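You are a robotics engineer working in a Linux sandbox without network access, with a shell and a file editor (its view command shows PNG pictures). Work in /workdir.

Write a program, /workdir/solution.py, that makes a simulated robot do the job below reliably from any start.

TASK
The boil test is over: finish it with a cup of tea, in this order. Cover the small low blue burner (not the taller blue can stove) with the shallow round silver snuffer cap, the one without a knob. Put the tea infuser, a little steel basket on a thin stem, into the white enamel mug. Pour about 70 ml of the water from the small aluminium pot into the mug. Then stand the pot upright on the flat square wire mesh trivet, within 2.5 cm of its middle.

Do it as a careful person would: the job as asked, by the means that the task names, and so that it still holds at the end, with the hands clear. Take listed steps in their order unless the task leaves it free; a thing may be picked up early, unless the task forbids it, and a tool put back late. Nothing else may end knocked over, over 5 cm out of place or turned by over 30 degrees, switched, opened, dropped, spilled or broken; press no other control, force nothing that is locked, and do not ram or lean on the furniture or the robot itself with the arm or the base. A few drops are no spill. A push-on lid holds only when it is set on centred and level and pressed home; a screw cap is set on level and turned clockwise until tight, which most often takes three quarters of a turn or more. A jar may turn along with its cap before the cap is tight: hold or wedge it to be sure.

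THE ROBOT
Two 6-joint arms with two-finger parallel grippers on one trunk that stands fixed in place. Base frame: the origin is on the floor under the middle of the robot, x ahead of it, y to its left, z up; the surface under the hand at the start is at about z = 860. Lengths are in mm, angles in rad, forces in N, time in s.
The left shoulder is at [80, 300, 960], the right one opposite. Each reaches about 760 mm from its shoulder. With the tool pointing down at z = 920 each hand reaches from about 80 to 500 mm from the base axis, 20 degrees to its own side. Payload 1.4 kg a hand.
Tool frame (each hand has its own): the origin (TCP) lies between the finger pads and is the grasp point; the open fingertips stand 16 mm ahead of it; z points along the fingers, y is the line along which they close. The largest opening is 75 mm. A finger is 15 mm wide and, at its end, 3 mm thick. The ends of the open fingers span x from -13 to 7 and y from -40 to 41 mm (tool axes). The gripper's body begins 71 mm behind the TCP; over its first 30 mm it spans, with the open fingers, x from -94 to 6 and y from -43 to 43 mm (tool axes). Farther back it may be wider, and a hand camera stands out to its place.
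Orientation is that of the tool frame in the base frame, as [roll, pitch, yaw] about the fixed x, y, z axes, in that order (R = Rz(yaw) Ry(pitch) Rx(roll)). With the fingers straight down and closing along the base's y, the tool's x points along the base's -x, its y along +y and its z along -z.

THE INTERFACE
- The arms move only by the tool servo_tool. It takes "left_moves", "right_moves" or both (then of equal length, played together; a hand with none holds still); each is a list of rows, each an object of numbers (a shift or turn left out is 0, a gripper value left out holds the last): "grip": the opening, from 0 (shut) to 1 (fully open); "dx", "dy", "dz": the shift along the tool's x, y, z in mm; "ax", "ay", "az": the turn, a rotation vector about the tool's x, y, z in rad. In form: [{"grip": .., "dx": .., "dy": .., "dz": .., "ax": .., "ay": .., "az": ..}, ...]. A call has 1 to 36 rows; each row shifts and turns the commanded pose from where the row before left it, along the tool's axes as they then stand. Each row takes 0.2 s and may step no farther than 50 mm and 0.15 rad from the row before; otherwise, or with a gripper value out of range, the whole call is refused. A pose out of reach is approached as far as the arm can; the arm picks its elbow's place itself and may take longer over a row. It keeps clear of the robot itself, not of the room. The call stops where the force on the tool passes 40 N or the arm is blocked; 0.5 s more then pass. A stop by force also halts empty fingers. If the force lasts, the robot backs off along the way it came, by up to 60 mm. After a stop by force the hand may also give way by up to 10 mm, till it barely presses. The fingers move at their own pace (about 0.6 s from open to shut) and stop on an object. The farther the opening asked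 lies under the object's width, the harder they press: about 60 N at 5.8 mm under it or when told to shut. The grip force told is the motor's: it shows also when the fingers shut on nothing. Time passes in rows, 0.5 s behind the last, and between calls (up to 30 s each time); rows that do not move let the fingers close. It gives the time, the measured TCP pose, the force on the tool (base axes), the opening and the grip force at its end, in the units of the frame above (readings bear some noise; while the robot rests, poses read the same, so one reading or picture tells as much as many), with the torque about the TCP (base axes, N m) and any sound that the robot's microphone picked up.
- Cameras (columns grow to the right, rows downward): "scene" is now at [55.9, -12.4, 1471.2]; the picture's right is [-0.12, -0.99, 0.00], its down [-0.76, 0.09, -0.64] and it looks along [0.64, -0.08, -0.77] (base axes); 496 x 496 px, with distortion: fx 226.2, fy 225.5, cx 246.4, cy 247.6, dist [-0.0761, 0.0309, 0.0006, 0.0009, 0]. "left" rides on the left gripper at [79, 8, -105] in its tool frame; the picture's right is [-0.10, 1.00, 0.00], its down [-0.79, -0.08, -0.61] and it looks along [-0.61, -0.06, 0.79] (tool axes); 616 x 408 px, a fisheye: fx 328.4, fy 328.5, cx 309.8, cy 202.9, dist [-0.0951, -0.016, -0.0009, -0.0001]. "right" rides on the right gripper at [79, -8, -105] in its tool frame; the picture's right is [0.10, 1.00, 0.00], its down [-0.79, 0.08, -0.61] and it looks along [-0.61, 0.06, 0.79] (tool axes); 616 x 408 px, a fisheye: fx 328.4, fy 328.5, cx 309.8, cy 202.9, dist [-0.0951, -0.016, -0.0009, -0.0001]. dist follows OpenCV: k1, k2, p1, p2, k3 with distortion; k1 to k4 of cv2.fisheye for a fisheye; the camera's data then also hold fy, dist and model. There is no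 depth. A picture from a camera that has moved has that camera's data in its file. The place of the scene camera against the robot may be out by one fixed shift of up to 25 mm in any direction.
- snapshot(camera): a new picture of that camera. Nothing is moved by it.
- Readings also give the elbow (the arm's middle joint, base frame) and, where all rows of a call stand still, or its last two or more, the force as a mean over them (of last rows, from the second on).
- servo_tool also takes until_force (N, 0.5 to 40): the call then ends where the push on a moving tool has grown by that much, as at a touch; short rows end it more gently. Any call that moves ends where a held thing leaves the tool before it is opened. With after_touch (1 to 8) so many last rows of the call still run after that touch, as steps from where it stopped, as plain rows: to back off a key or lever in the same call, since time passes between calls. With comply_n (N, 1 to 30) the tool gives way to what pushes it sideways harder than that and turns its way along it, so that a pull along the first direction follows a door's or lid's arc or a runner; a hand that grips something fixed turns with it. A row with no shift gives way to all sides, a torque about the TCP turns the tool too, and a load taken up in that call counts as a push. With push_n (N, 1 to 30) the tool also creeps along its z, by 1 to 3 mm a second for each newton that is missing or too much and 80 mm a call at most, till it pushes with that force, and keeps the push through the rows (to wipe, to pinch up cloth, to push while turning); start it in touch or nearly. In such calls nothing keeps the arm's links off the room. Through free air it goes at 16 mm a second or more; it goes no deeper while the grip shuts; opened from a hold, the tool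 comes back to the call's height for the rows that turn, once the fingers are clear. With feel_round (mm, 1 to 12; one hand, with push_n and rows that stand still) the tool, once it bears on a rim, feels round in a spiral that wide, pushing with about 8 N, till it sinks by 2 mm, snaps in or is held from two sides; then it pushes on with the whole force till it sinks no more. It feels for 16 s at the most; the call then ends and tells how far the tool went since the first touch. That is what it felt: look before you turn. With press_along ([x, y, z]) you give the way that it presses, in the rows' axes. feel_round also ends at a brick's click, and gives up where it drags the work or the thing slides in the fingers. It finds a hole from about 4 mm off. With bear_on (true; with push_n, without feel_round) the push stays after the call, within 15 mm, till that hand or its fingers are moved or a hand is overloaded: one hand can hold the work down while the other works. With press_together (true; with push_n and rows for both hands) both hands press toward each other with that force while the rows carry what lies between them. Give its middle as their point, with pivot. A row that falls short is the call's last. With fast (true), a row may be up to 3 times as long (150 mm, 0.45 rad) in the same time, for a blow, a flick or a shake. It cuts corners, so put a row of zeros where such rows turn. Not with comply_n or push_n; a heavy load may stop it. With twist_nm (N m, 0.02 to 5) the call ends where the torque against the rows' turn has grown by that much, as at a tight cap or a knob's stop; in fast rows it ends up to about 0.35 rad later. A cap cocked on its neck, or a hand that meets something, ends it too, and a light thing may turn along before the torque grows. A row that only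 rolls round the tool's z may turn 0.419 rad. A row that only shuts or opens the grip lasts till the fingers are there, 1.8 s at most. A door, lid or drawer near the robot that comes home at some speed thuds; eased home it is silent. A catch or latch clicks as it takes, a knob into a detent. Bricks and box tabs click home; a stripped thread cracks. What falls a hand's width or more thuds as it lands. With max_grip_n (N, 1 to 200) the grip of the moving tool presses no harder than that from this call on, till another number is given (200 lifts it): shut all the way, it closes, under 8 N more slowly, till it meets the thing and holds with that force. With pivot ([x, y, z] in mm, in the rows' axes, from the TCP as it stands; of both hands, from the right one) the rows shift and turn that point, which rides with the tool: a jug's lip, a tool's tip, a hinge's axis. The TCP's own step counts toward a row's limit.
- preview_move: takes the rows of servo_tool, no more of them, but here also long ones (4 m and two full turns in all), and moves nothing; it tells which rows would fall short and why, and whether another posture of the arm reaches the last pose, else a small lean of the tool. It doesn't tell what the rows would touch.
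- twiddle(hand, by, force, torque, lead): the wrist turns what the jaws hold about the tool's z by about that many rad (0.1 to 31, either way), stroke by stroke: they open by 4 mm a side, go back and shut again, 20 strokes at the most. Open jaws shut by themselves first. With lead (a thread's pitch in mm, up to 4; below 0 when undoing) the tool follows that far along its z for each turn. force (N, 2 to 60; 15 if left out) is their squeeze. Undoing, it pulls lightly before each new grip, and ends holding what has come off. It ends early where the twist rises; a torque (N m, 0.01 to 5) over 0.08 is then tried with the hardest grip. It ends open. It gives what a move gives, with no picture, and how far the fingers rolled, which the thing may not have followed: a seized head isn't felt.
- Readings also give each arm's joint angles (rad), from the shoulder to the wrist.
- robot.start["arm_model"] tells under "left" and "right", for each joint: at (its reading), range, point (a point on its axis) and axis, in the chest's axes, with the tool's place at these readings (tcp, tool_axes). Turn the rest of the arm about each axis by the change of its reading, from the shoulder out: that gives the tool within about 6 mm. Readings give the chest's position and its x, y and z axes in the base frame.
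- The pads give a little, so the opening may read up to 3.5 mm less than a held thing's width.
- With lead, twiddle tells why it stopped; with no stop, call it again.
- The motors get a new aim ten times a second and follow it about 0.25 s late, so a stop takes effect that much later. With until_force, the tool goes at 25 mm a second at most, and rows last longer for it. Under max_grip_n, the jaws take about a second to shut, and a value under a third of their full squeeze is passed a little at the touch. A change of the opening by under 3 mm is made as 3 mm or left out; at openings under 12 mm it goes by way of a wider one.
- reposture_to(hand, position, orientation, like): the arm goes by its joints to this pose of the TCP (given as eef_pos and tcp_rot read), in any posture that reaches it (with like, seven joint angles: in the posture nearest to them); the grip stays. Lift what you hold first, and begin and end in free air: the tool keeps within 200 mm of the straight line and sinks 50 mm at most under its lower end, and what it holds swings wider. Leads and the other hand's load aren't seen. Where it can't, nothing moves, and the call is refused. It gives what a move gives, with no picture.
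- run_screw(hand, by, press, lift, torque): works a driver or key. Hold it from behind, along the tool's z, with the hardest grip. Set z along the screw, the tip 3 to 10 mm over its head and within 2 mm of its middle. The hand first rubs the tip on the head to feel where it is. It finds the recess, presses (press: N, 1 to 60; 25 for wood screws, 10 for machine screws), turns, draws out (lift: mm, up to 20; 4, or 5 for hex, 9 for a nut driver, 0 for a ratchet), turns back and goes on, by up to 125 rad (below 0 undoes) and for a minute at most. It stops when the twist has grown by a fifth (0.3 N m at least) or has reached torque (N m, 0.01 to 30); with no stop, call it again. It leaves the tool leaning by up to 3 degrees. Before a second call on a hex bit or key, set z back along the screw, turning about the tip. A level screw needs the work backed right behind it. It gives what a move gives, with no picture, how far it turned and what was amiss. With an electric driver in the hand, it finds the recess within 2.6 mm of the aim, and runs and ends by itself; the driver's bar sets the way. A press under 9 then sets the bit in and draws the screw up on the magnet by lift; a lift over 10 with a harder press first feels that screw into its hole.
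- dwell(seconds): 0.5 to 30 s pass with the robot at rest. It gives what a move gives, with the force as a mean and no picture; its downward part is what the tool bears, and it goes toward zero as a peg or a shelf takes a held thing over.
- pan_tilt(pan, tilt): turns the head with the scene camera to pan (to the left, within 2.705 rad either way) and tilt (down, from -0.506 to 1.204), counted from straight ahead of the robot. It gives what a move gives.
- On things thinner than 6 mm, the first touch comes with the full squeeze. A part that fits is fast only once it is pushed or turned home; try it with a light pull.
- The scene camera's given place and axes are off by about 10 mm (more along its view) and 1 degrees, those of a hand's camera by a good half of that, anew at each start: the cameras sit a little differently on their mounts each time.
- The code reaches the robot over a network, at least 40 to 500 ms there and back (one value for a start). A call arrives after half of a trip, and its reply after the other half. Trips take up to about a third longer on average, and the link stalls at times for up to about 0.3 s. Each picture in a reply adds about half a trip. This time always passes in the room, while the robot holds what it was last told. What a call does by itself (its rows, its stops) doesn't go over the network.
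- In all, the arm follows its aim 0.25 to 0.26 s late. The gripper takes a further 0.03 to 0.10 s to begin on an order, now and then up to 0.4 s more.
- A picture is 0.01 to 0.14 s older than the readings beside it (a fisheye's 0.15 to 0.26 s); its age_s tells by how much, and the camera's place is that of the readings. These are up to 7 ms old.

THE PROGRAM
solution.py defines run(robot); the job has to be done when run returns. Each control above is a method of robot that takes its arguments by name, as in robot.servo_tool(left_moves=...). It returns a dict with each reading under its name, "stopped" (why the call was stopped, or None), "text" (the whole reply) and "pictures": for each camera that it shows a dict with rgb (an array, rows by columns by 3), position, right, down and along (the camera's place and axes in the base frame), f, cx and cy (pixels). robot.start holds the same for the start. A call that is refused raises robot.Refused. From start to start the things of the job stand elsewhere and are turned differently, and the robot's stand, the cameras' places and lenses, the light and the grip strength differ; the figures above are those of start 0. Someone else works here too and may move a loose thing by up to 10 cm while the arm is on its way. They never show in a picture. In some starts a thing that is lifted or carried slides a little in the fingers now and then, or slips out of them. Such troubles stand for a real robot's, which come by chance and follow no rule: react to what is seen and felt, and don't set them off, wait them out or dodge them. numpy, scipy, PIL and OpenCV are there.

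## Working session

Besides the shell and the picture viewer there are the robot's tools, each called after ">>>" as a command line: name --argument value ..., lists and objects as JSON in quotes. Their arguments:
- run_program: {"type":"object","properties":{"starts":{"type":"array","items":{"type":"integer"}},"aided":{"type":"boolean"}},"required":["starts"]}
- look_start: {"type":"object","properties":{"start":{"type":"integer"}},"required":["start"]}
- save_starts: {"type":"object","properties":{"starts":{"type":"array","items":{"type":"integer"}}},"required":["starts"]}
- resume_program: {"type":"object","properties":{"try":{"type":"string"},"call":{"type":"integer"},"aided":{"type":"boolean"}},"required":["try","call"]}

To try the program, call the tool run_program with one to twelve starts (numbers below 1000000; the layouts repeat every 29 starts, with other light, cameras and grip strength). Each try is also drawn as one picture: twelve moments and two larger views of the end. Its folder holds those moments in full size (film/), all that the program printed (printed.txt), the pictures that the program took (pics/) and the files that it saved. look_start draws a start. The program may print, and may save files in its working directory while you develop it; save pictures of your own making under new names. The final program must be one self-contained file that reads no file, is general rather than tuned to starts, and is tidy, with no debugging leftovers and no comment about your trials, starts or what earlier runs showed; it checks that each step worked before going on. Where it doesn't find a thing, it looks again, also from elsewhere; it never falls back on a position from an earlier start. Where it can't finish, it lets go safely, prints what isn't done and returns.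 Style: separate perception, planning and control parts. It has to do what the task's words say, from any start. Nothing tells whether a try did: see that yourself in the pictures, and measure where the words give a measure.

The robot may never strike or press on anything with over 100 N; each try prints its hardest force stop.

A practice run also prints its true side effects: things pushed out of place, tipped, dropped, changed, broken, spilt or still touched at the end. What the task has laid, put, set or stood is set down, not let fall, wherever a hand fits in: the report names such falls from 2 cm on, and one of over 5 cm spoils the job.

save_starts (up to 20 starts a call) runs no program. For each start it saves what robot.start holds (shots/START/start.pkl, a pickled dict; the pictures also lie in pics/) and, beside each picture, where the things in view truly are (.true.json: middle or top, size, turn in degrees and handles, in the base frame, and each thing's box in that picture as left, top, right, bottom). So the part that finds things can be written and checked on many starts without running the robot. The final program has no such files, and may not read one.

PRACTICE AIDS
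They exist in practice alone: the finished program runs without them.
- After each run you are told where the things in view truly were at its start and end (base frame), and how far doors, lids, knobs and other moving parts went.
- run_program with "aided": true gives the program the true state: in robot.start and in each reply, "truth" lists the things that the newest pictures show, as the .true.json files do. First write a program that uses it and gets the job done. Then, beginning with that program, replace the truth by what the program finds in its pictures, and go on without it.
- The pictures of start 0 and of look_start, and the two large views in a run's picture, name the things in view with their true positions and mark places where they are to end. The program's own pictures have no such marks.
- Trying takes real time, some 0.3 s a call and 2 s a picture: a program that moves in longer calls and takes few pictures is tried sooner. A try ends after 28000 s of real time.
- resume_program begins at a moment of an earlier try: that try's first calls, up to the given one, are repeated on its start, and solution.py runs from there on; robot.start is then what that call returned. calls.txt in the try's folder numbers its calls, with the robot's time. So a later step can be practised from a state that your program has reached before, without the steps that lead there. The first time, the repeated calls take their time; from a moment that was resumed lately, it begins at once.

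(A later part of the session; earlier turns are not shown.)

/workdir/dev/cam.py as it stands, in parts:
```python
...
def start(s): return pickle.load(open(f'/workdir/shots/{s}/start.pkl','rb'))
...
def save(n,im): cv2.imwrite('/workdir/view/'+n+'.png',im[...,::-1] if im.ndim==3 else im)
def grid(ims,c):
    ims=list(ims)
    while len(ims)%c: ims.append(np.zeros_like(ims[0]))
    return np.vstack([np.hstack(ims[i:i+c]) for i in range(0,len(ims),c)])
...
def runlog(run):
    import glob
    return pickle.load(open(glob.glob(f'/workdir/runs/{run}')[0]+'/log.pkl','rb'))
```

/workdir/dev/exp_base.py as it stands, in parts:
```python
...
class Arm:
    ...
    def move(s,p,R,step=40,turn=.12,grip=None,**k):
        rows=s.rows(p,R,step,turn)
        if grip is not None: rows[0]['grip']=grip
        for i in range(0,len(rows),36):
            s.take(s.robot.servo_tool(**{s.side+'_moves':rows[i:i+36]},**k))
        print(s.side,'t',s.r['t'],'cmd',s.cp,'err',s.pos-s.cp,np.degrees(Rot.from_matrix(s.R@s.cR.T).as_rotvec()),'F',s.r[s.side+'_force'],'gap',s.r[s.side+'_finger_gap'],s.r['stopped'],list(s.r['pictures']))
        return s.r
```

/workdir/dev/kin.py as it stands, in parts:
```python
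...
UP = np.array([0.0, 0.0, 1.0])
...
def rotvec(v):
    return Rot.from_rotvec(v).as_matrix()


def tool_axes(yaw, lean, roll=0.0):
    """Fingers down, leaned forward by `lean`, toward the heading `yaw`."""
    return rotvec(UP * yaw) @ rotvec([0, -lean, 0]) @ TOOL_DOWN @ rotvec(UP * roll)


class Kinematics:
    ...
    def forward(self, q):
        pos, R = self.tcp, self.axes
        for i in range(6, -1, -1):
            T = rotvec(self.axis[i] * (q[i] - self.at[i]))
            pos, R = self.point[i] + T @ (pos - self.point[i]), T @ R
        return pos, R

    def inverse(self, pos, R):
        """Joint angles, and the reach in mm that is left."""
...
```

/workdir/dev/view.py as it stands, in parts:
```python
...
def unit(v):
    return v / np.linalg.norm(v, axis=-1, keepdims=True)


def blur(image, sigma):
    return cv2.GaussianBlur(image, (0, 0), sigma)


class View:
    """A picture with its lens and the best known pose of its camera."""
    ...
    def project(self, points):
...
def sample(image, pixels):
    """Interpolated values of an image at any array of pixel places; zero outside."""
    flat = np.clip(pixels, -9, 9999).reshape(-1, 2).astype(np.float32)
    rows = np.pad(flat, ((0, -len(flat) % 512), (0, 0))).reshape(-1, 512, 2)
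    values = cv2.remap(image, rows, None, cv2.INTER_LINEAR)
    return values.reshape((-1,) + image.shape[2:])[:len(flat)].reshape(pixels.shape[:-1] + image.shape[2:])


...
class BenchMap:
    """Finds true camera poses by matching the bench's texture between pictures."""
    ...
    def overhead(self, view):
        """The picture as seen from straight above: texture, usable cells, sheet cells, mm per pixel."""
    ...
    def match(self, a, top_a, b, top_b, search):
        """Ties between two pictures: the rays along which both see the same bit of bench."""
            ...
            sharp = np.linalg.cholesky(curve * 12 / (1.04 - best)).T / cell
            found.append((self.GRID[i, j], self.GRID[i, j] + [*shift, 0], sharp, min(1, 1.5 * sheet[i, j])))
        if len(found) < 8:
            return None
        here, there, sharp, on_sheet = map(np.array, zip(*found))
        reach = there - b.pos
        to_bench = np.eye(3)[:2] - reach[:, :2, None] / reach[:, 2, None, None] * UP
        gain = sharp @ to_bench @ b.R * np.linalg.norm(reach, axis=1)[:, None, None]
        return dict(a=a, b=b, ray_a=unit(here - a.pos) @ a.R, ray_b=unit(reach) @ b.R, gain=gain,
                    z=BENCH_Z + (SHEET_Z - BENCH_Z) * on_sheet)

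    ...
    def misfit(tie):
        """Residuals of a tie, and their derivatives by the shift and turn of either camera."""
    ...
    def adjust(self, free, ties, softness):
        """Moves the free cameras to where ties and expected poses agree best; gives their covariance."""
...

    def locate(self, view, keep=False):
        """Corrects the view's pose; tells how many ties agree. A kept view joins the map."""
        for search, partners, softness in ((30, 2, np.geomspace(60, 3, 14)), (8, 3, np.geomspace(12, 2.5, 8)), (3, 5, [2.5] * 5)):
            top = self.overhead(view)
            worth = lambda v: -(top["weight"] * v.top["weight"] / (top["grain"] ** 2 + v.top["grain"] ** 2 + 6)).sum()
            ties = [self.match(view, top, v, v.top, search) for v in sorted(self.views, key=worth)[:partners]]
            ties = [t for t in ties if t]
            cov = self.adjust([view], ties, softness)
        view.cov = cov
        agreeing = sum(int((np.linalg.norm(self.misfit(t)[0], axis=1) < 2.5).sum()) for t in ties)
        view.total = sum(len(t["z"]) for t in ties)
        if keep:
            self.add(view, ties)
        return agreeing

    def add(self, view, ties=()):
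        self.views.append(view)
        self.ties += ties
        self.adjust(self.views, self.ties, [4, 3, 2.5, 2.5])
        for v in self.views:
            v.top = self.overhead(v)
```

```bash
cd /workdir/dev; python3 - <<'E'
s=open('view.py').read()
a=s.index("    def locate(");b=s.index("    def add(")
s=s[:a]+'''    def consensus(self, view, ties):
        """Moves the camera to the pose that most ties vote for."""
        error, J, _ = (np.concatenate(part) for part in zip(*map(self.misfit, ties)))
        picks = np.random.default_rng(0).integers(len(error), size=(400, 3))
        A, b = J[picks].reshape(-1, 6, 6), error[picks].reshape(-1, 6, 1)
        At = A.transpose(0, 2, 1)
        steps = -np.linalg.solve(At @ A + np.diag(25 / view.expected[2] ** 2), At @ b)[..., 0]
        left = error + np.einsum("nij,kj->kni", J, steps)
        votes = np.exp(-(left ** 2).sum(-1) / 72).sum(1) - 0.3 * ((steps / view.expected[2]) ** 2).sum(1)
        step = steps[votes.argmax()]
        view.pos, view.R = view.pos + step[:3], rotvec(step[3:]) @ view.R

    def locate(self, view):
        """Corrects the view's pose and gives its ties, or gives None and leaves the pose as expected."""
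        for search, partners, softness in ((34, 3, [10, 8, 6, 4, 3]), (8, 3, [10, 7, 5, 3, 3]), (3, 5, [2.5] * 5)):
            top = self.overhead(view)
            worth = lambda v: -(top["weight"] * v.top["weight"] / (top["grain"] ** 2 + v.top["grain"] ** 2 + 6)).sum()
            ties = [self.match(view, top, v, v.top, search) for v in sorted(self.views, key=worth)[:partners]]
            ties = [t for t in ties if t]
            if not ties:
                break
            if search > 10:
                self.consensus(view, ties)
            view.cov = self.adjust([view], ties, softness)
        view.agreeing = sum(int((np.linalg.norm(self.misfit(t)[0], axis=1) < 2.5).sum()) for t in ties)
        view.total = sum(t["tried"] for t in ties)
        if view.agreeing > max(25, 0.25 * view.total):
            return ties
        view.pos, view.R = view.expected[:2]
        return None

'''+s[b:]
s=s.replace("gain=gain,\n","gain=gain, tried=len(places),\n")
s+='''

FINGER_OUTLINE = np.array([
    [-54, 3, -38], [-38.5, 1.3, -22.5], [-22.5, 0.1, -6.5], [-10, -0.7, 6], [-3.5, -0.6, 12.5], [2, 0.9, 18],
    [5.7, 1.7, 14.7], [6.3, 3, 10.7], [6.3, 5.2, -1.5], [6.3, 8, -15], [6.3, 17, -37], [6.3, 23, -50], [6.3, 24, -66]])


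def finger_outlines(gap):
    """The fingers' outlines as a hand camera sees them, in tool axes."""
    return [(FINGER_OUTLINE + [0, gap / 2, 0]) * [1, side, 1] for side in (-1, 1)]


def across(image, line, reach=1.5):
    """The image's rise across each piece of a line of pixels, from its left to its right."""
    middle, way = (line[..., 1:, :] + line[..., :-1, :]) / 2, unit(np.diff(line, axis=-2) + 1e-9)
    normal = reach * way[..., ::-1] * [-1, 1]
    return sample(image, middle + normal) - sample(image, middle - normal)


def lattice(*axes):
    return np.stack(np.meshgrid(*axes, indexing="ij"), -1).reshape(-1, len(axes))


def climb(score, start, steps, rounds=5):
    """Coarse-to-fine search for the best parameters near a start."""
    best, steps = np.array(start, float), np.array(steps, float)
    moves = lattice(*[[0, -1, 1]] * len(steps))
    for _ in range(rounds):
        for _ in range(12):
            values = score(best + moves * steps)
            best = best + moves[values.argmax()] * steps
            if values.argmax() == 0:
                break
        steps /= 2
    return best, values.max()


def find_mount(view, tcp, axes, gap):
    """Where the camera truly sits in tool axes, from the fingers' outline, and how well that fits."""
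    light = np.log(blur(view.rgb[..., 0], 1.0) + 10)
    knots = np.arange(1, 10.01, 0.25)
    lines = [np.column_stack([np.interp(knots, range(len(o)), c) for c in o.T]) @ axes.T + tcp for o in finger_outlines(gap)]
    lines = np.array([lines[0][::-1], lines[1]])

    def score(shifts, image, reach):
        return across(image, view.project(lines + (shifts @ view.R.T)[:, None, None]), reach)

    shifts = lattice(np.arange(-20, 21, 1.25), np.arange(-20, 21, 1.25), np.arange(-20, 21, 4))
    rough = np.tanh(score(shifts, light, 3) / 0.3).mean((1, 2))
    red = np.exp(light)
    shift, _ = climb(lambda s: score(s, red, 1.2).mean((1, 2)), shifts[rough.argmax()], [0.6, 0.6, 2])
    return axes.T @ (view.pos - view.R @ shift - tcp), rough.max()


def mask_hand(view, tcp, axes, gap):
    hidden = np.zeros(view.clear.shape, np.uint8)
    shapes = [np.vstack([o, [6, o[-1, 1], -75], [-80, o[0, 1], -75]]) for o in finger_outlines(gap)]
    shapes.append(np.array([[6, -62, -70], [-70, -45, -52], [-70, 0, -48], [-70, 45, -52], [6, 62, -70], [6, 62, -130], [6, -62, -130]]))
    for shape in shapes:
        cv2.fillPoly(hidden, [view.project(shape @ axes.T + tcp).astype(np.int32)], 1)
    view.clear[cv2.dilate(hidden, np.ones((9, 9), np.uint8)) > 0] = 0
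'''
open('view.py','w').write(s)
E
cat > t6.py <<'E'
from cam import runlog,save,grid,truth; from view import *; import time,sys,pickle
np.set_printoptions(precision=2,suppress=True,linewidth=200)
run=sys.argv[1];D=runlog(run);M=BenchMap();mount={};ims=[];out=[]
for i,e in enumerate(D['log']):
    v=View(e['pic']);h=e['cam'];d=e['r'];v.e=e;v.i=i
    if h=='scene':
        v.expected=(v.pos,v.R,np.r_[[12]*3,[.01]*3]);M.add(v);continue
    R=Rot.from_euler('xyz',d[h+'_tcp_rot']).as_matrix();t=np.array(d[h+'_eef_pos']);g=d[h+'_finger_gap']
    if i in(1,2,3,4,5,22,23,24,25,26):
        m=find_mount(v,t,R,g);mount.setdefault(h,m[0])
        if len(sys.argv)>2:print(h,g,*m)
    v.pos=t+R@mount[h];v.expected=(v.pos,v.R,np.r_[[10]*3,[.07]*3]);mask_hand(v,t,R,g);v.t,v.tR=t,R
    if i in(1,2,3,22,23,30):ims.append((v.rgb*(.5+.5*v.clear[...,None])+[0,60,0]*(1-v.clear[...,None])).astype(np.uint8))
    ties=M.locate(v)
    if ties: M.add(v,ties)
    else: print('FAIL',i,v.agreeing,v.total)
for v in M.views[1:]:
    h=v.e['cam'];dR=v.R@v.expected[1].T;w=Rot.from_matrix(dR).as_rotvec();tcp=v.pos-dR@v.tR@mount[h]
    out.append(dict(h=h,i=v.i,q=np.array(v.e['r'][h+'_joint angles']),t=v.t,R=v.tR,dp=tcp-v.t,w=w))
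    if len(sys.argv)>2:print(v.i,v.agreeing,v.total,out[-1]['q'][[0,1,3,4,5,6]],(tcp-v.t).round(1),np.degrees(v.tR.T@w))
pickle.dump(out,open(f'/tmp/{run}.pkl','wb'))
print(M.views[0].pos-M.views[0].expected[0], min(v.agreeing/v.total for v in M.views[1:]))
save('a',grid(ims,3))
E
time python3 t6.py 004_start3 v & python3 t6.py 004_start1; wait; python3 t6.py 004_start11
```

```text
FAIL 5 57 1599
[ 31.78   7.22 -38.62] 0.3637137989778535
left 75.0 [  96.1    15.73 -119.79] 0.20426427
left 45.0 [ 71.36  18.8  -83.78] 0.20056646
left 15.0 [ 80.39  -1.28 -82.63] 0.3450558
left 74.9 [ 82.37  -2.36 -84.31] 0.37682688
left 74.9 [ 107.2    16.04 -109.24] 0.4165076
right 75.0 [ 66.97 -24.43 -87.65] 0.24787849
right 45.0 [ 104.35   -9.54 -111.39] 0.29006994
right 15.0 [ 86.88 -22.99 -98.18] 0.4050643
right 75.0 [ 103.51   -4.42 -110.02] 0.3418253
right 75.0 [  81.28    8.93 -128.55] 0.2585116
1 352 562 [0.07 0.38 1.23 1.49 1.57 0.02] [ 5.1  7.4 -7.6] [-1.41  0.11 -1.57]
2 823 1085 [0.07 0.38 1.23 1.49 1.58 0.02] [ 5.4  6.9 -7.3] [-1.48  0.09 -1.62]
3 1303 1605 [0.07 0.38 1.23 1.49 1.58 0.02] [ 5.4  6.7 -7.5] [-1.49  0.1  -1.59]
4 911 1553 [ 0.37  0.15  1.47  0.75  1.69 -0.03] [12.9  3.9  5.7] [-3.22  0.78 -0.77]
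5 1098 2117 [ 0.38 -0.03  1.75  0.86  1.45 -0.1 ] [11.9 -3.7  0.7] [-3.12  0.11 -1.19]
6 601 1290 [-0.02  0.61  1.    0.72  1.35 -0.41] [8.3 8.5 4.5] [-2.87  1.09 -0.77]
7 800 1397 [-0.03  0.64  0.99  0.73  1.33 -0.41] [ 8.5 10.4  4.3] [-2.9   1.13 -0.95]
8 1118 1688 [-0.02  0.61  1.02  0.71  1.35 -0.4 ] [8.4 7.9 5.4] [-2.88  0.97 -0.79]
9 1185 2150 [0.24 0.03 1.63 0.66 1.61 0.04] [11.1  6.9  7. ] [-3.2   0.28 -0.65]
10 1086 2121 [0.67 0.34 1.36 0.78 1.59 0.21] [20.7 -3.1  1.2] [-3.46 -0.16 -0.73]
11 1283 2421 [0.65 0.38 1.31 0.81 1.77 0.44] [20.2  1.6  1.6] [-2.94 -0.27 -0.54]
12 1081 2057 [0.52 0.41 1.18 0.77 1.36 0.02] [18.1 -4.9  4.1] [-3.47  0.02 -0.49]
13 1410 2284 [0.36 0.13 1.54 1.09 1.56 0.14] [13.1 -0.8 -1.8] [-2.38 -0.49 -1.14]
14 1154 2394 [0.79 0.23 1.57 0.55 1.68 0.27] [20.8 -5.   2.6] [-3.62 -0.01 -0.34]
15 1480 2838 [ 0.6  -0.02  1.77  0.67  1.84  0.28] [15.3 -0.1  5. ] [-3.24 -0.06 -0.4 ]
16 1466 2882 [0.44 0.41 1.04 1.02 1.46 0.09] [17.2 -0.7  3.1] [-3.2  -0.2  -0.73]
17 1708 2955 [ 0.39 -0.15  1.95  0.59  1.49  0.05] [11.8 -2.5  3.4] [-3.23  0.14 -0.67]
18 909 1817 [0.19 0.68 0.65 1.17 1.62 0.25] [15.3 12.9  4.6] [-2.72 -0.5  -0.78]
19 1153 1935 [0.27 0.52 1.05 0.98 1.72 0.37] [14.  15.9  0.1] [-2.98  0.17 -0.91]
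20 1598 2812 [0.66 0.6  0.83 1.16 1.74 0.39] [21.5  0.9  0.5] [-3.1  -0.18 -0.77]
21 1450 2777 [ 0.36  0.43  1.23  0.93  1.49 -0.1 ] [14.8  0.5 -0.2] [-2.93  0.48 -1.03]
22 811 1717 [0.05 0.31 1.31 1.48 1.57 0.01] [-2.2 12.6 12.7] [ 0.34  0.88 -2.03]
23 1167 2029 [0.05 0.32 1.31 1.48 1.57 0.01] [-2.  12.6 12.9] [ 0.37  0.88 -1.86]
24 1575 2374 [0.05 0.32 1.31 1.48 1.57 0.01] [-1.9 12.7 13.1] [ 0.37  0.88 -1.85]
25 1095 2257 [0.54 0.1  1.65 0.7  1.56 0.22] [-19.4   7.1  -0.3] [-0.58  1.67 -1.76]
26 873 2017 [ 0.53  0.19  1.39  1.18  1.49 -0.23] [-19.5  -3.6   4.8] [-0.13  1.35 -2.05]
27 1447 2473 [ 0.56 -0.04  1.52  0.9   1.79 -0.05] [-17.6   4.4  -5.6] [-1.05  0.93 -1.83]
28 1843 2741 [ 0.57 -0.04  1.52  0.9   1.81 -0.04] [-17.9   6.4  -6.2] [-1.18  0.66 -2.01]
29 2282 2973 [ 0.57 -0.06  1.55  0.88  1.8  -0.05] [-16.9   4.3  -6.7] [-1.31  0.57 -1.93]
30 1471 2363 [ 0.28  0.35  1.38  0.69  1.48 -0.08] [-16.   12.7  -4.8] [-0.96  1.71 -1.52]
31 1326 2659 [ 0.53 -0.17  1.79  0.86  1.82  0.24] [-14.4   9.3  -2.3] [-1.2   0.84 -2.  ]
32 1249 2522 [0.38 0.07 1.69 0.83 1.72 0.24] [-12.8  14.7   0.6] [-0.5   1.05 -2.12]
33 1818 2936 [ 0.27 -0.2   1.55  1.18  1.75 -0.02] [-10.9  10.4  -1.6] [-1.2   0.52 -1.66]
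34 2219 3186 [ 0.25 -0.12  1.67  0.82  1.3  -0.27] [-17.1   1.1  -1.3] [-1.41  0.89 -1.26]
35 1222 2091 [ 0.28 -0.18  1.93  0.81  1.62 -0.21] [-13.6   3.3  -1.3] [-1.16  0.7  -1.93]
36 1587 2275 [ 0.28  0.35  1.31  0.68  1.57 -0.21] [-12.8  10.6  -6.6] [-1.25  1.01 -1.29]
37 1151 2061 [ 0.67 -0.03  1.74  0.96  1.61  0.07] [-20.   -2.9   2.5] [-0.09  1.21 -2.11]
38 1259 1852 [ 0.07  0.25  1.42  1.31  1.54 -0.11] [-6.1 11.5 10.5] [ 0.11  0.98 -2.19]
39 2165 2834 [ 0.68  0.07  1.51  0.8   1.64 -0.2 ] [-21.4  -3.9  -7.1] [-1.06  1.2  -1.82]
40 1672 2753 [ 0.16  0.04  1.34  1.25  1.6  -0.25] [-11.    7.5   2. ] [-0.79  0.57 -1.88]
41 1511 2389 [ 0.57  0.01  1.56  1.11  1.54 -0.04] [-19.3  -3.3   3.9] [-0.05  1.31 -1.99]
42 1874 2883 [ 0.27  0.19  1.44  0.88  1.52 -0.29] [-14.7   6.3  -2.1] [-0.88  0.98 -1.78]
[ 12.94 -20.92   5.24] 0.4328210213187903
FAIL 25 0 0
FAIL 26 297 1313
[-10.89  10.21  16.02] 0.4216981132075472
real	2m10.434s
user	1m47.655s
sys	0m1.231s
```

View /workdir/view/a.png

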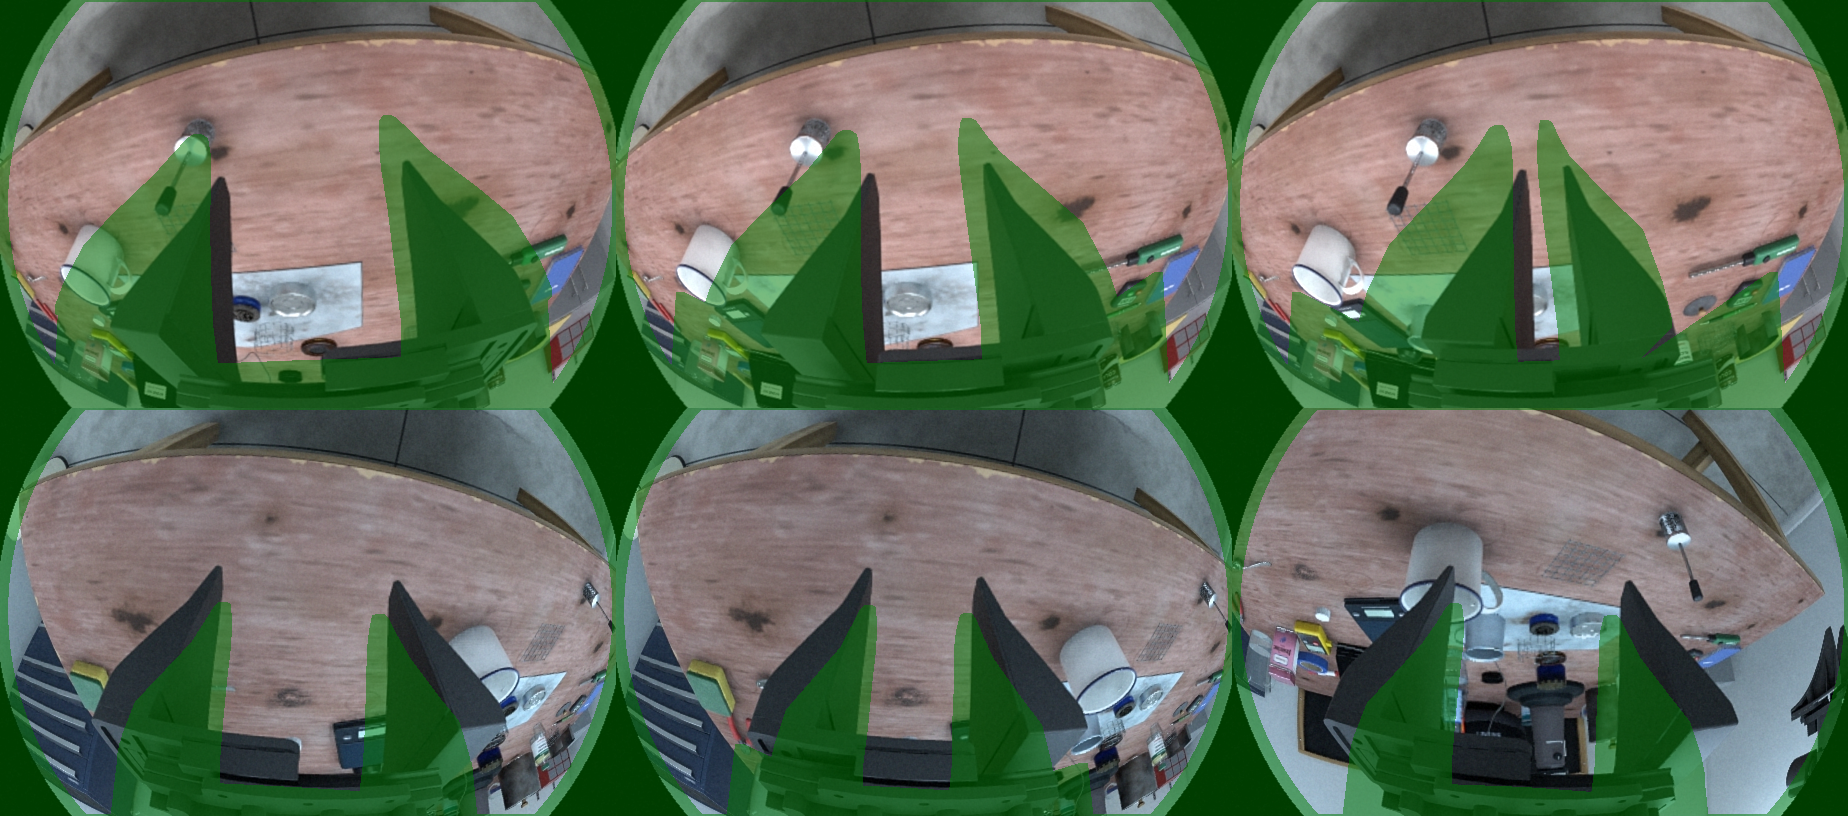

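```bash
cd /workdir/dev; sed -i 's/lines = np.array(\[lines\[0\]\[::-1\], lines\[1\]\])/lines = np.array([lines[0], lines[1][::-1]])/' view.py
export OMP_NUM_THREADS=1 OPENBLAS_NUM_THREADS=1
(python3 t6.py 004_start3 v | grep -v '^[0-9]') & (python3 t6.py 004_start1; python3 t6.py 004_start11); wait
cat > t7.py <<'E'
from cam import runlog; from view import *; import pickle
from scipy.optimize import least_squares
np.set_printoptions(precision=2,suppress=True,linewidth=200)
J=[0,1,3,4,5,6]
def chain(K,q):
    P=K.point.copy();A=K.axis.copy();t=K.tcp.copy()
    for i in range(7):
        T=rotvec(A[i]*(q[i]-K.at[i]));P[i+1:]=(P[i+1:]-P[i])@T.T+P[i];A[i+1:]=A[i+1:]@T.T;t=T@(t-P[i])+P[i]
    return P[J],A[J],t
for run in ['004_start1','004_start3','004_start11']:
    O=pickle.load(open(f'/tmp/{run}.pkl','rb'));S=runlog(run)['start']
    for mode in ['off','off+sag','off+sag+base']:
        rows=[];ys=[]
        for o in O:
            K=Kinematics(S['arm_model'][o['h']],np.array(S['chest position']));P,A,t=chain(K,o['q'])
            Jm=np.vstack([np.cross(A,t-P).T,A.T*57.3*4])/57.3
            com=[P[0],(P[1]+P[2])/2,(P[2]+P[3])/2,(P[3]+P[4])/2,P[5],P[5]*.6+t*.4];m=np.array([0,1.4,1,.45,.4,.7])
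            tau=np.array([sum(np.cross(com[k]-P[j],-UP*m[k]*.00981)@A[j] for k in range(j,6)) for j in range(6)])
            mountrot=np.vstack([np.zeros((3,3)),o['R']*4])
            base=np.vstack([np.eye(3),np.zeros((3,3))])
            B=np.hstack([Jm,(Jm*tau)[:,1:5]*('sag' in mode),mountrot,base*('base' in mode)])
            c=t-[500,0,860]
            G=np.zeros((6,4));G[0,0]=G[1,1]=1;G[:3,2]=np.cross(UP,c)/57.3;G[5,2]=4;G[:3,3]=c/100
            rows.append(np.hstack([B*(o['h']=='left'),B*(o['h']=='right'),G]));ys.append(np.r_[o['dp'],o['w']*57.3*4])
        X=np.vstack(rows);y=np.concatenate(ys);sg=np.r_[np.tile([2]*6+[2]*4+[.6]*3+[5]*3,2),20,20,2,5]
        x=np.linalg.solve(X.T@X+np.diag(sg**-2.),X.T@y);r=(y-X@x).reshape(-1,6)/[1,1,1,4,4,4]
        print(run,mode,r.std(0),abs(r).max(0))
        if mode=='off+sag':print('  ',x[:16],'\n  ',x[16:32],x[32:])
E
python3 t7.py
```

```text
[  7.06  -6.15 -17.86] 0.3690525444766239
left 75.0 [  78.18   14.73 -106.48] 0.9916015
left 45.0 [  77.76   14.49 -106.34] 0.98748314
left 15.0 [  76.14   14.13 -103.72] 0.9618352
left 74.9 [ 68.85  16.64 -89.67] 0.5067185
left 74.9 [  78.18   14.65 -106.69] 0.9276744
right 75.0 [ 82.12  -7.95 -98.09] 0.9624761
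right 45.0 [ 81.64  -8.09 -97.22] 0.9640967
right 15.0 [ 80.05  -7.8  -95.57] 0.90988517
right 75.0 [ 82.01  -8.12 -98.16] 0.6871474
right 75.0 [ 82.1   -8.18 -97.31] 0.8310319
[13.76 -8.4  -0.3 ] 0.4982014388489209
FAIL 25 127 918
[-9.38  0.2  18.6 ] 0.33480825958702065
004_start1 off [0.91 0.88 1.05 0.29 0.2  0.18] [2.48 1.48 3.11 0.66 0.64 0.4 ]
004_start1 off+sag [0.63 0.9  0.83 0.25 0.1  0.17] [1.6  1.64 2.8  0.59 0.31 0.39]
   [-2.68  0.04 -1.57  3.79 -1.21 -1.31  0.05  0.31  0.35  0.72  0.34 -0.34  0.14  0.    0.    0.  ] 
   [ 1.79 -0.54 -0.69 -1.27 -0.88 -1.33  0.05  0.09  0.13  1.13  0.23 -0.26  0.03  0.    0.    0.  ] [  1.98 -18.59  -1.66  -0.43]
004_start1 off+sag+base [0.51 0.89 0.82 0.25 0.1  0.17] [1.29 1.55 2.74 0.62 0.35 0.39]
004_start3 off [0.88 1.   0.92 0.24 0.2  0.17] [1.87 2.18 2.38 0.57 0.49 0.38]
004_start3 off+sag [0.48 0.92 0.78 0.22 0.15 0.16] [0.99 2.03 2.19 0.48 0.37 0.37]
   [ 0.56 -0.18 -2.33  0.43  0.79 -0.95  0.02  0.38 -0.04  0.89 -0.73 -0.08  0.11  0.    0.    0.  ] 
   [-0.44 -0.44 -0.61  0.46 -0.24  0.75  0.05  0.16  0.32  1.63  0.91  0.3  -0.44  0.    0.    0.  ] [2.34 1.96 0.37 0.49]
004_start3 off+sag+base [0.51 0.9  0.78 0.21 0.14 0.16] [0.93 1.98 2.26 0.45 0.37 0.37]
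004_start11 off [1.45 1.61 1.29 0.27 0.2  0.21] [2.87 4.49 2.45 1.05 0.61 0.66]
004_start11 off+sag [0.87 1.34 0.81 0.18 0.21 0.19] [2.13 3.22 2.06 0.52 0.74 0.41]
   [ 0.74 -1.   -2.91  0.31  0.29 -0.06  0.08  0.48 -0.03  2.64 -0.06 -0.15 -0.48  0.    0.    0.  ] 
   [-1.95 -0.96 -3.65  2.6  -2.81 -0.13  0.11  0.58  0.2   4.32 -0.29 -0.06 -0.5   0.    0.    0.  ] [6.64 8.44 0.47 3.6 ]
004_start11 off+sag+base [0.74 1.31 0.77 0.19 0.2  0.19] [2.41 2.94 1.98 0.59 0.71 0.41]
```

```bash
cd /workdir/dev; cat kin.py exp_base.py - > ../solution.py <<'E'
def run(robot):
    import io,contextlib
    a=Arm(robot,'left');rad=np.radians;rng=np.random.default_rng(1)
    def mv(*x,**k):
        with contextlib.redirect_stdout(io.StringIO()): a.move(*x,**k)
    J=[0,1,3,4,5,6]
    f=open('log.txt','w')
    mv(a.cp+[0,0,120],tool_axes(0,.3))
    n=0
    while n<7:
        p=np.array([rng.uniform(400,720),rng.uniform(50,330),rng.uniform(1020,1100)])
        v=p-a.kin.base; R=tool_axes(np.arctan2(v[1],v[0])+rng.uniform(-.35,.35),rad(rng.uniform(10,55)),rng.uniform(-.3,.3))
        q,m=a.kin.inverse(p,R)
        if m<4 or m>40 or abs(q[4])>1.45: continue
        n+=1;q0=a.kin.inverse(a.pos,a.R)[0]
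        mv(p,R,step=[40,12][n%2],turn=[.12,.04][n%2]);qc=q.copy()
        print('move',np.degrees(q-q0)[J].round(0),round(m),file=f)
        for k in range(3):
            qm=a.kin.inverse(a.pos,a.R)[0]
            print('   lag',np.degrees(qc-qm)[J],'err',(a.pos-p).round(1),file=f)
            if k==2:break
            qc+=q-qm;mv(*a.kin.forward(qc))
    mv([600,300,1030],tool_axes(0,rad(55)))
    for x in range(735,760,2):
        p=np.array([x,300,1000]);d=a.cR.T@(p-a.cp)
        print(x,a.kin.inverse(p,a.cR)[1].round(1),robot.preview_move(left_moves=[dict(dx=d[0],dy=d[1],dz=d[2])])['text'][:90],file=f)
    f.close()
E
```

```text
(no output)
```

>>> run_program --starts '[11]' --aided true

```text
start 11: the program ran to its end; ended at 37 s after 36 calls; force stops 0; side effects: none; picture: runs/005_start11/film.png
truly, at the start (base frame, mm): silver snuffer cap middle [683.0, 219.0, 871.0], turned -7.0 degrees; small blue burner middle [700.0, 145.0, 873.0], turned -90.0 degrees; steel tea infuser middle [426.0, 180.0, 912.0], turned -89.0 degrees; enamel mug middle [560.0, -24.0, 900.0], turned 75.0 degrees; aluminium pot middle [734.0, 50.0, 891.0], turned 159.0 degrees; mesh trivet top top [545.0, 130.0, 862.0], turned -90.0 degrees; square mesh trivet middle [545.0, 130.0, 861.0], turned -90.0 degrees; teaspoon middle [655.0, -400.0, 867.0], turned -87.0 degrees; aluminium heat sheet middle [744.0, 130.0, 861.0], turned -90.0 degrees; scale power button middle [719.0, -82.0, 876.0], slid to -0.0 (shut 0.0, open 2.0); sponge middle [690.0, -565.0, 876.0]; white bottle cap middle [790.0, -245.0, 867.0], turned -90.0 degrees; lighter trigger middle [667.0, 590.0, 881.0], slid to -0.0 (shut 0.0, open 3.0); green long lighter middle [669.0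, 563.0, 870.0], turned -86.0 degrees; small mesh pot stand middle [789.0, 168.0, 880.0], turned -62.0 degrees; black digital scale middle [786.0, -107.0, 869.0], turned -74.0 degrees
truly, at the end (base frame, mm): silver snuffer cap middle [683.0, 219.0, 871.0], turned -7.0 degrees; small blue burner middle [700.0, 145.0, 873.0], turned -90.0 degrees; steel tea infuser middle [426.0, 180.0, 912.0], turned -89.0 degrees; enamel mug middle [560.0, -24.0, 900.0], turned 75.0 degrees; aluminium pot middle [734.0, 50.0, 891.0], turned 159.0 degrees; mesh trivet top top [545.0, 130.0, 862.0], turned -90.0 degrees; square mesh trivet middle [545.0, 130.0, 861.0], turned -90.0 degrees; aluminium heat sheet middle [744.0, 130.0, 861.0], turned -90.0 degrees; small mesh pot stand middle [789.0, 168.0, 880.0], turned -62.0 degrees; teaspoon middle [655.0, -400.0, 867.0], turned -87.0 degrees; small measuring cup middle [845.0, 405.0, 880.0], turned -70.0 degrees; flat brown burner middle [865.0, 235.0, 867.0], turned -30.0 degrees; aluminium pot lid middle [795.0, 505.0, 870.0], turned -90.0 degrees; lighter trigger middle [667.0, 590.0, 881.0], slid to -0.0 (shut 0.0, open 3.0); green long lighter middle [669.0, 563.0, 870.0], turned -86.0 degrees; stopwatch start button middle [767.0, 592.0, 878.0], slid to -0.0 (shut 0.0, open 2.0)
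truly, parts that move: scale power button slides from 0 (shut) to 2 (open) mm: -0 at the start, -0 to -0 on the way, -0 at the end; lighter trigger slides from 0 (shut) to 3 (open) mm: -0 at the start, -0 to -0 on the way, -0 at the end; stopwatch start button slides from 0 (shut) to 2 (open) mm: -0 at the start, -0 to -0 on the way, -0 at the end
```

```bash
cd /workdir; cat runs/005*/log.txt
```

```text
move [ 24.  14. -32.   4.  -4. -23.] 38
   lag [ 0.32  0.37 -0.35  0.21  0.09  0.11] err [0.3 2.4 1.1]
   lag [ 0.45  0.7  -0.59  0.37  0.09  0.14] err [-0.1  1.2  1.4]
   lag [ 0.37  1.01 -0.94  0.64  0.16  0.2 ] err [-0.6 -0.5  0.8]
move [-21.  13. -10.  -4.  10.  45.] 23
   lag [-0.28  0.59 -0.41  0.24  0.2   0.32] err [-1.1 -2.7  3. ]
   lag [-0.12  0.92 -0.92  0.55  0.35  0.41] err [-0.4  1.1  0.3]
   lag [-0.03  1.01 -1.05  0.71  0.38  0.26] err [0.3 0.6 0.3]
move [23. -7.  4. -1. -3. -1.] 28
   lag [ 0.25  0.37 -0.39  0.02 -0.21  0.02] err [-0.1  3.1  0.7]
   lag [ 0.31  0.77 -0.81  0.46 -0.    0.  ] err [-0.1 -0.2  1.6]
   lag [ 0.27  0.74 -0.66  0.37  0.25  0.13] err [-0.5 -0.9  0.4]
move [-9. -2.  3. 12.  3. 10.] 33
   lag [-0.26 -1.07  1.09 -0.31  0.26  0.29] err [ 2.1 -3.3 -2.5]
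   lag [-0.25 -1.44  1.24 -0.5   0.39  0.43] err [ 0.  -0.3 -2.1]
   lag [-0.29 -1.23  0.88 -0.42  0.16  0.05] err [-0.7  0.4 -0.3]
move [ -5.  -2.   2.  -6.  -6. -33.] 38
   lag [-0.38 -0.56  0.11 -0.3  -0.61 -0.38] err [-0.3 -1.4 -3.9]
   lag [-0.28 -0.61 -0.31  0.09 -0.4  -0.07] err [ 0.7  0.2 -2.1]
   lag [-0.16 -0.82 -0.17  0.08 -0.17  0.28] err [ 0.8  0.4 -0.8]
move [ -6.  16. -14. -17.  16.   2.] 18
   lag [-0.16  1.46 -1.64  0.23  0.28  0.21] err [-4.7 -1.6  3.5]
   lag [-0.06  1.57 -2.11  0.42  0.62  0.48] err [-0.3  0.3 -1.7]
   lag [-0.07  1.34 -1.72  0.61  0.04  0.49] err [1.6 1.4 1.1]
move [  8. -14.  12.  25. -16.  17.] 34
   lag [ 0.33 -0.69  0.01  0.4  -0.02  0.41] err [ 3.3  2.  -4.5]
   lag [ 0.3  -0.68 -0.16  0.41 -0.1   0.45] err [-0.4  0.2 -0.8]
   lag [ 0.27 -0.68 -0.31  0.29 -0.19  0.52] err [-0.9  0.3 -0.9]
735 -12.5 left hand would fall short: row 1 (row 1: the arm is stretched; short by 16.0 mm and 0.0 r
737 -14.3 left hand would fall short: row 1 (row 1: the arm is stretched; short by 18.0 mm and 0.0 r
739 -16.2 left hand would fall short: row 1 (row 1: the arm is stretched; short by 20.0 mm and 0.0 r
741 -18.0 left hand would fall short: row 1 (row 1: the arm is stretched; short by 22.0 mm and 0.0 r
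743 -19.8 left hand would fall short: row 1 (row 1: the arm is stretched; short by 24.0 mm and 0.0 r
745 -21.7 left hand would fall short: row 1 (row 1: the arm is stretched; short by 27.0 mm and 0.0 r
747 -23.5 left hand would fall short: row 1 (row 1: the arm is stretched; short by 31.0 mm and 0.0 r
749 -25.3 left hand would fall short: row 1 (row 1: the arm is stretched; short by 30.0 mm and 0.0 r
751 -27.2 left hand would fall short: row 1 (row 1: the arm is stretched; short by 33.0 mm and 0.0 r
753 -29.0 left hand would fall short: row 1 (row 1: the arm is stretched; short by 35.0 mm and 0.0 r
755 -30.9 left hand would fall short: row 1 (row 1: the arm is stretched; short by 37.0 mm and 0.0 r
757 -32.7 left hand would fall short: row 1 (row 1: the arm is stretched; short by 39.0 mm and 0.0 r
759 -34.5 left hand would fall short: row 1 (row 1: the arm is stretched; short by 41.0 mm and 0.0 r
```

```bash
cd /workdir/dev; python3 - <<'E'
s=open('t7.py').read()
s=s.replace("['off','off+sag','off+sag+base']","['off+sag+dir','off+sag+dir+sgn']")
s=s.replace("        for o in O:\n","        for o0,o in zip(O,O[1:]):\n            if o['i'] in(2,3,7,8,22,23,24,28,29):continue\n")
s=s.replace("base*('base' in mode)","Jm*np.tanh((o['q']-o0['q'])[J]/.01),(Jm*np.tanh(tau/.05))[:,3:]*('sgn' in mode)").replace("[5]*3,2)","[.3]*9,2)")
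s=s.replace("if mode=='off+sag':print('  ',x[:16],'\\n  ',x[16:32],x[32:])","if 'sgn' in mode:print('  ',x[:22],'\\n  ',x[22:44],x[44:])")
open('t8.py','w').write(s)
E
python3 t8.py
```

```text
004_start1 off+sag+dir [0.49 0.4  0.85 0.23 0.08 0.12] [1.4  0.91 2.3  0.49 0.21 0.34]
004_start1 off+sag+dir+sgn [0.47 0.38 0.85 0.22 0.08 0.12] [1.32 0.83 2.29 0.48 0.22 0.34]
   [-2.48 -0.26 -0.02  3.67 -0.98 -1.24  0.08  0.08  0.29 -1.29  0.41 -0.37  0.07 -0.16 -0.08  0.02  0.05 -0.14 -0.09  0.08  0.13 -0.1 ] 
   [ 1.84 -0.48 -0.39 -1.22 -0.84 -1.35  0.05  0.04  0.14 -0.33  0.22 -0.36  0.06 -0.12 -0.03 -0.02 -0.01 -0.07 -0.05 -0.03  0.09  0.03] [  2.31 -18.07  -1.68  -0.13]
004_start3 off+sag+dir [0.44 0.5  0.7  0.2  0.11 0.1 ] [0.81 1.2  1.54 0.49 0.28 0.23]
004_start3 off+sag+dir+sgn [0.44 0.5  0.7  0.19 0.11 0.1 ] [0.81 1.24 1.55 0.49 0.28 0.24]
   [ 0.58 -0.15 -1.54  0.15  0.8  -1.02  0.02  0.25  0.26 -0.12 -0.86 -0.18  0.03 -0.1   0.05  0.04 -0.09 -0.15 -0.04  0.    0.05  0.15] 
   [-0.27 -0.88  0.17  0.36  0.06  0.61  0.11  0.05  0.19  0.79  0.7   0.4  -0.24 -0.11 -0.12 -0.01 -0.06 -0.09 -0.12  0.01  0.06 -0.01] [2.44 1.92 0.34 0.59]
004_start11 off+sag+dir [0.68 1.08 0.66 0.21 0.2  0.15] [1.87 2.43 1.79 0.46 0.61 0.35]
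004_start11 off+sag+dir+sgn [0.69 1.07 0.66 0.19 0.21 0.16] [1.89 2.29 1.79 0.42 0.61 0.38]
   [ 0.91 -0.99 -1.22  0.19  0.64  0.31  0.08  0.19 -0.07  0.72  0.21 -0.13 -0.2  -0.15 -0.04  0.04 -0.14 -0.11 -0.1   0.    0.09  0.  ] 
   [-1.83 -0.83 -1.23  2.41 -2.64 -0.24  0.09  0.18  0.37  2.02 -0.35 -0.19 -0.28 -0.11 -0.09 -0.08 -0.11 -0.17 -0.11  0.05  0.21 -0.18] [6.47 9.01 0.57 3.76]
```

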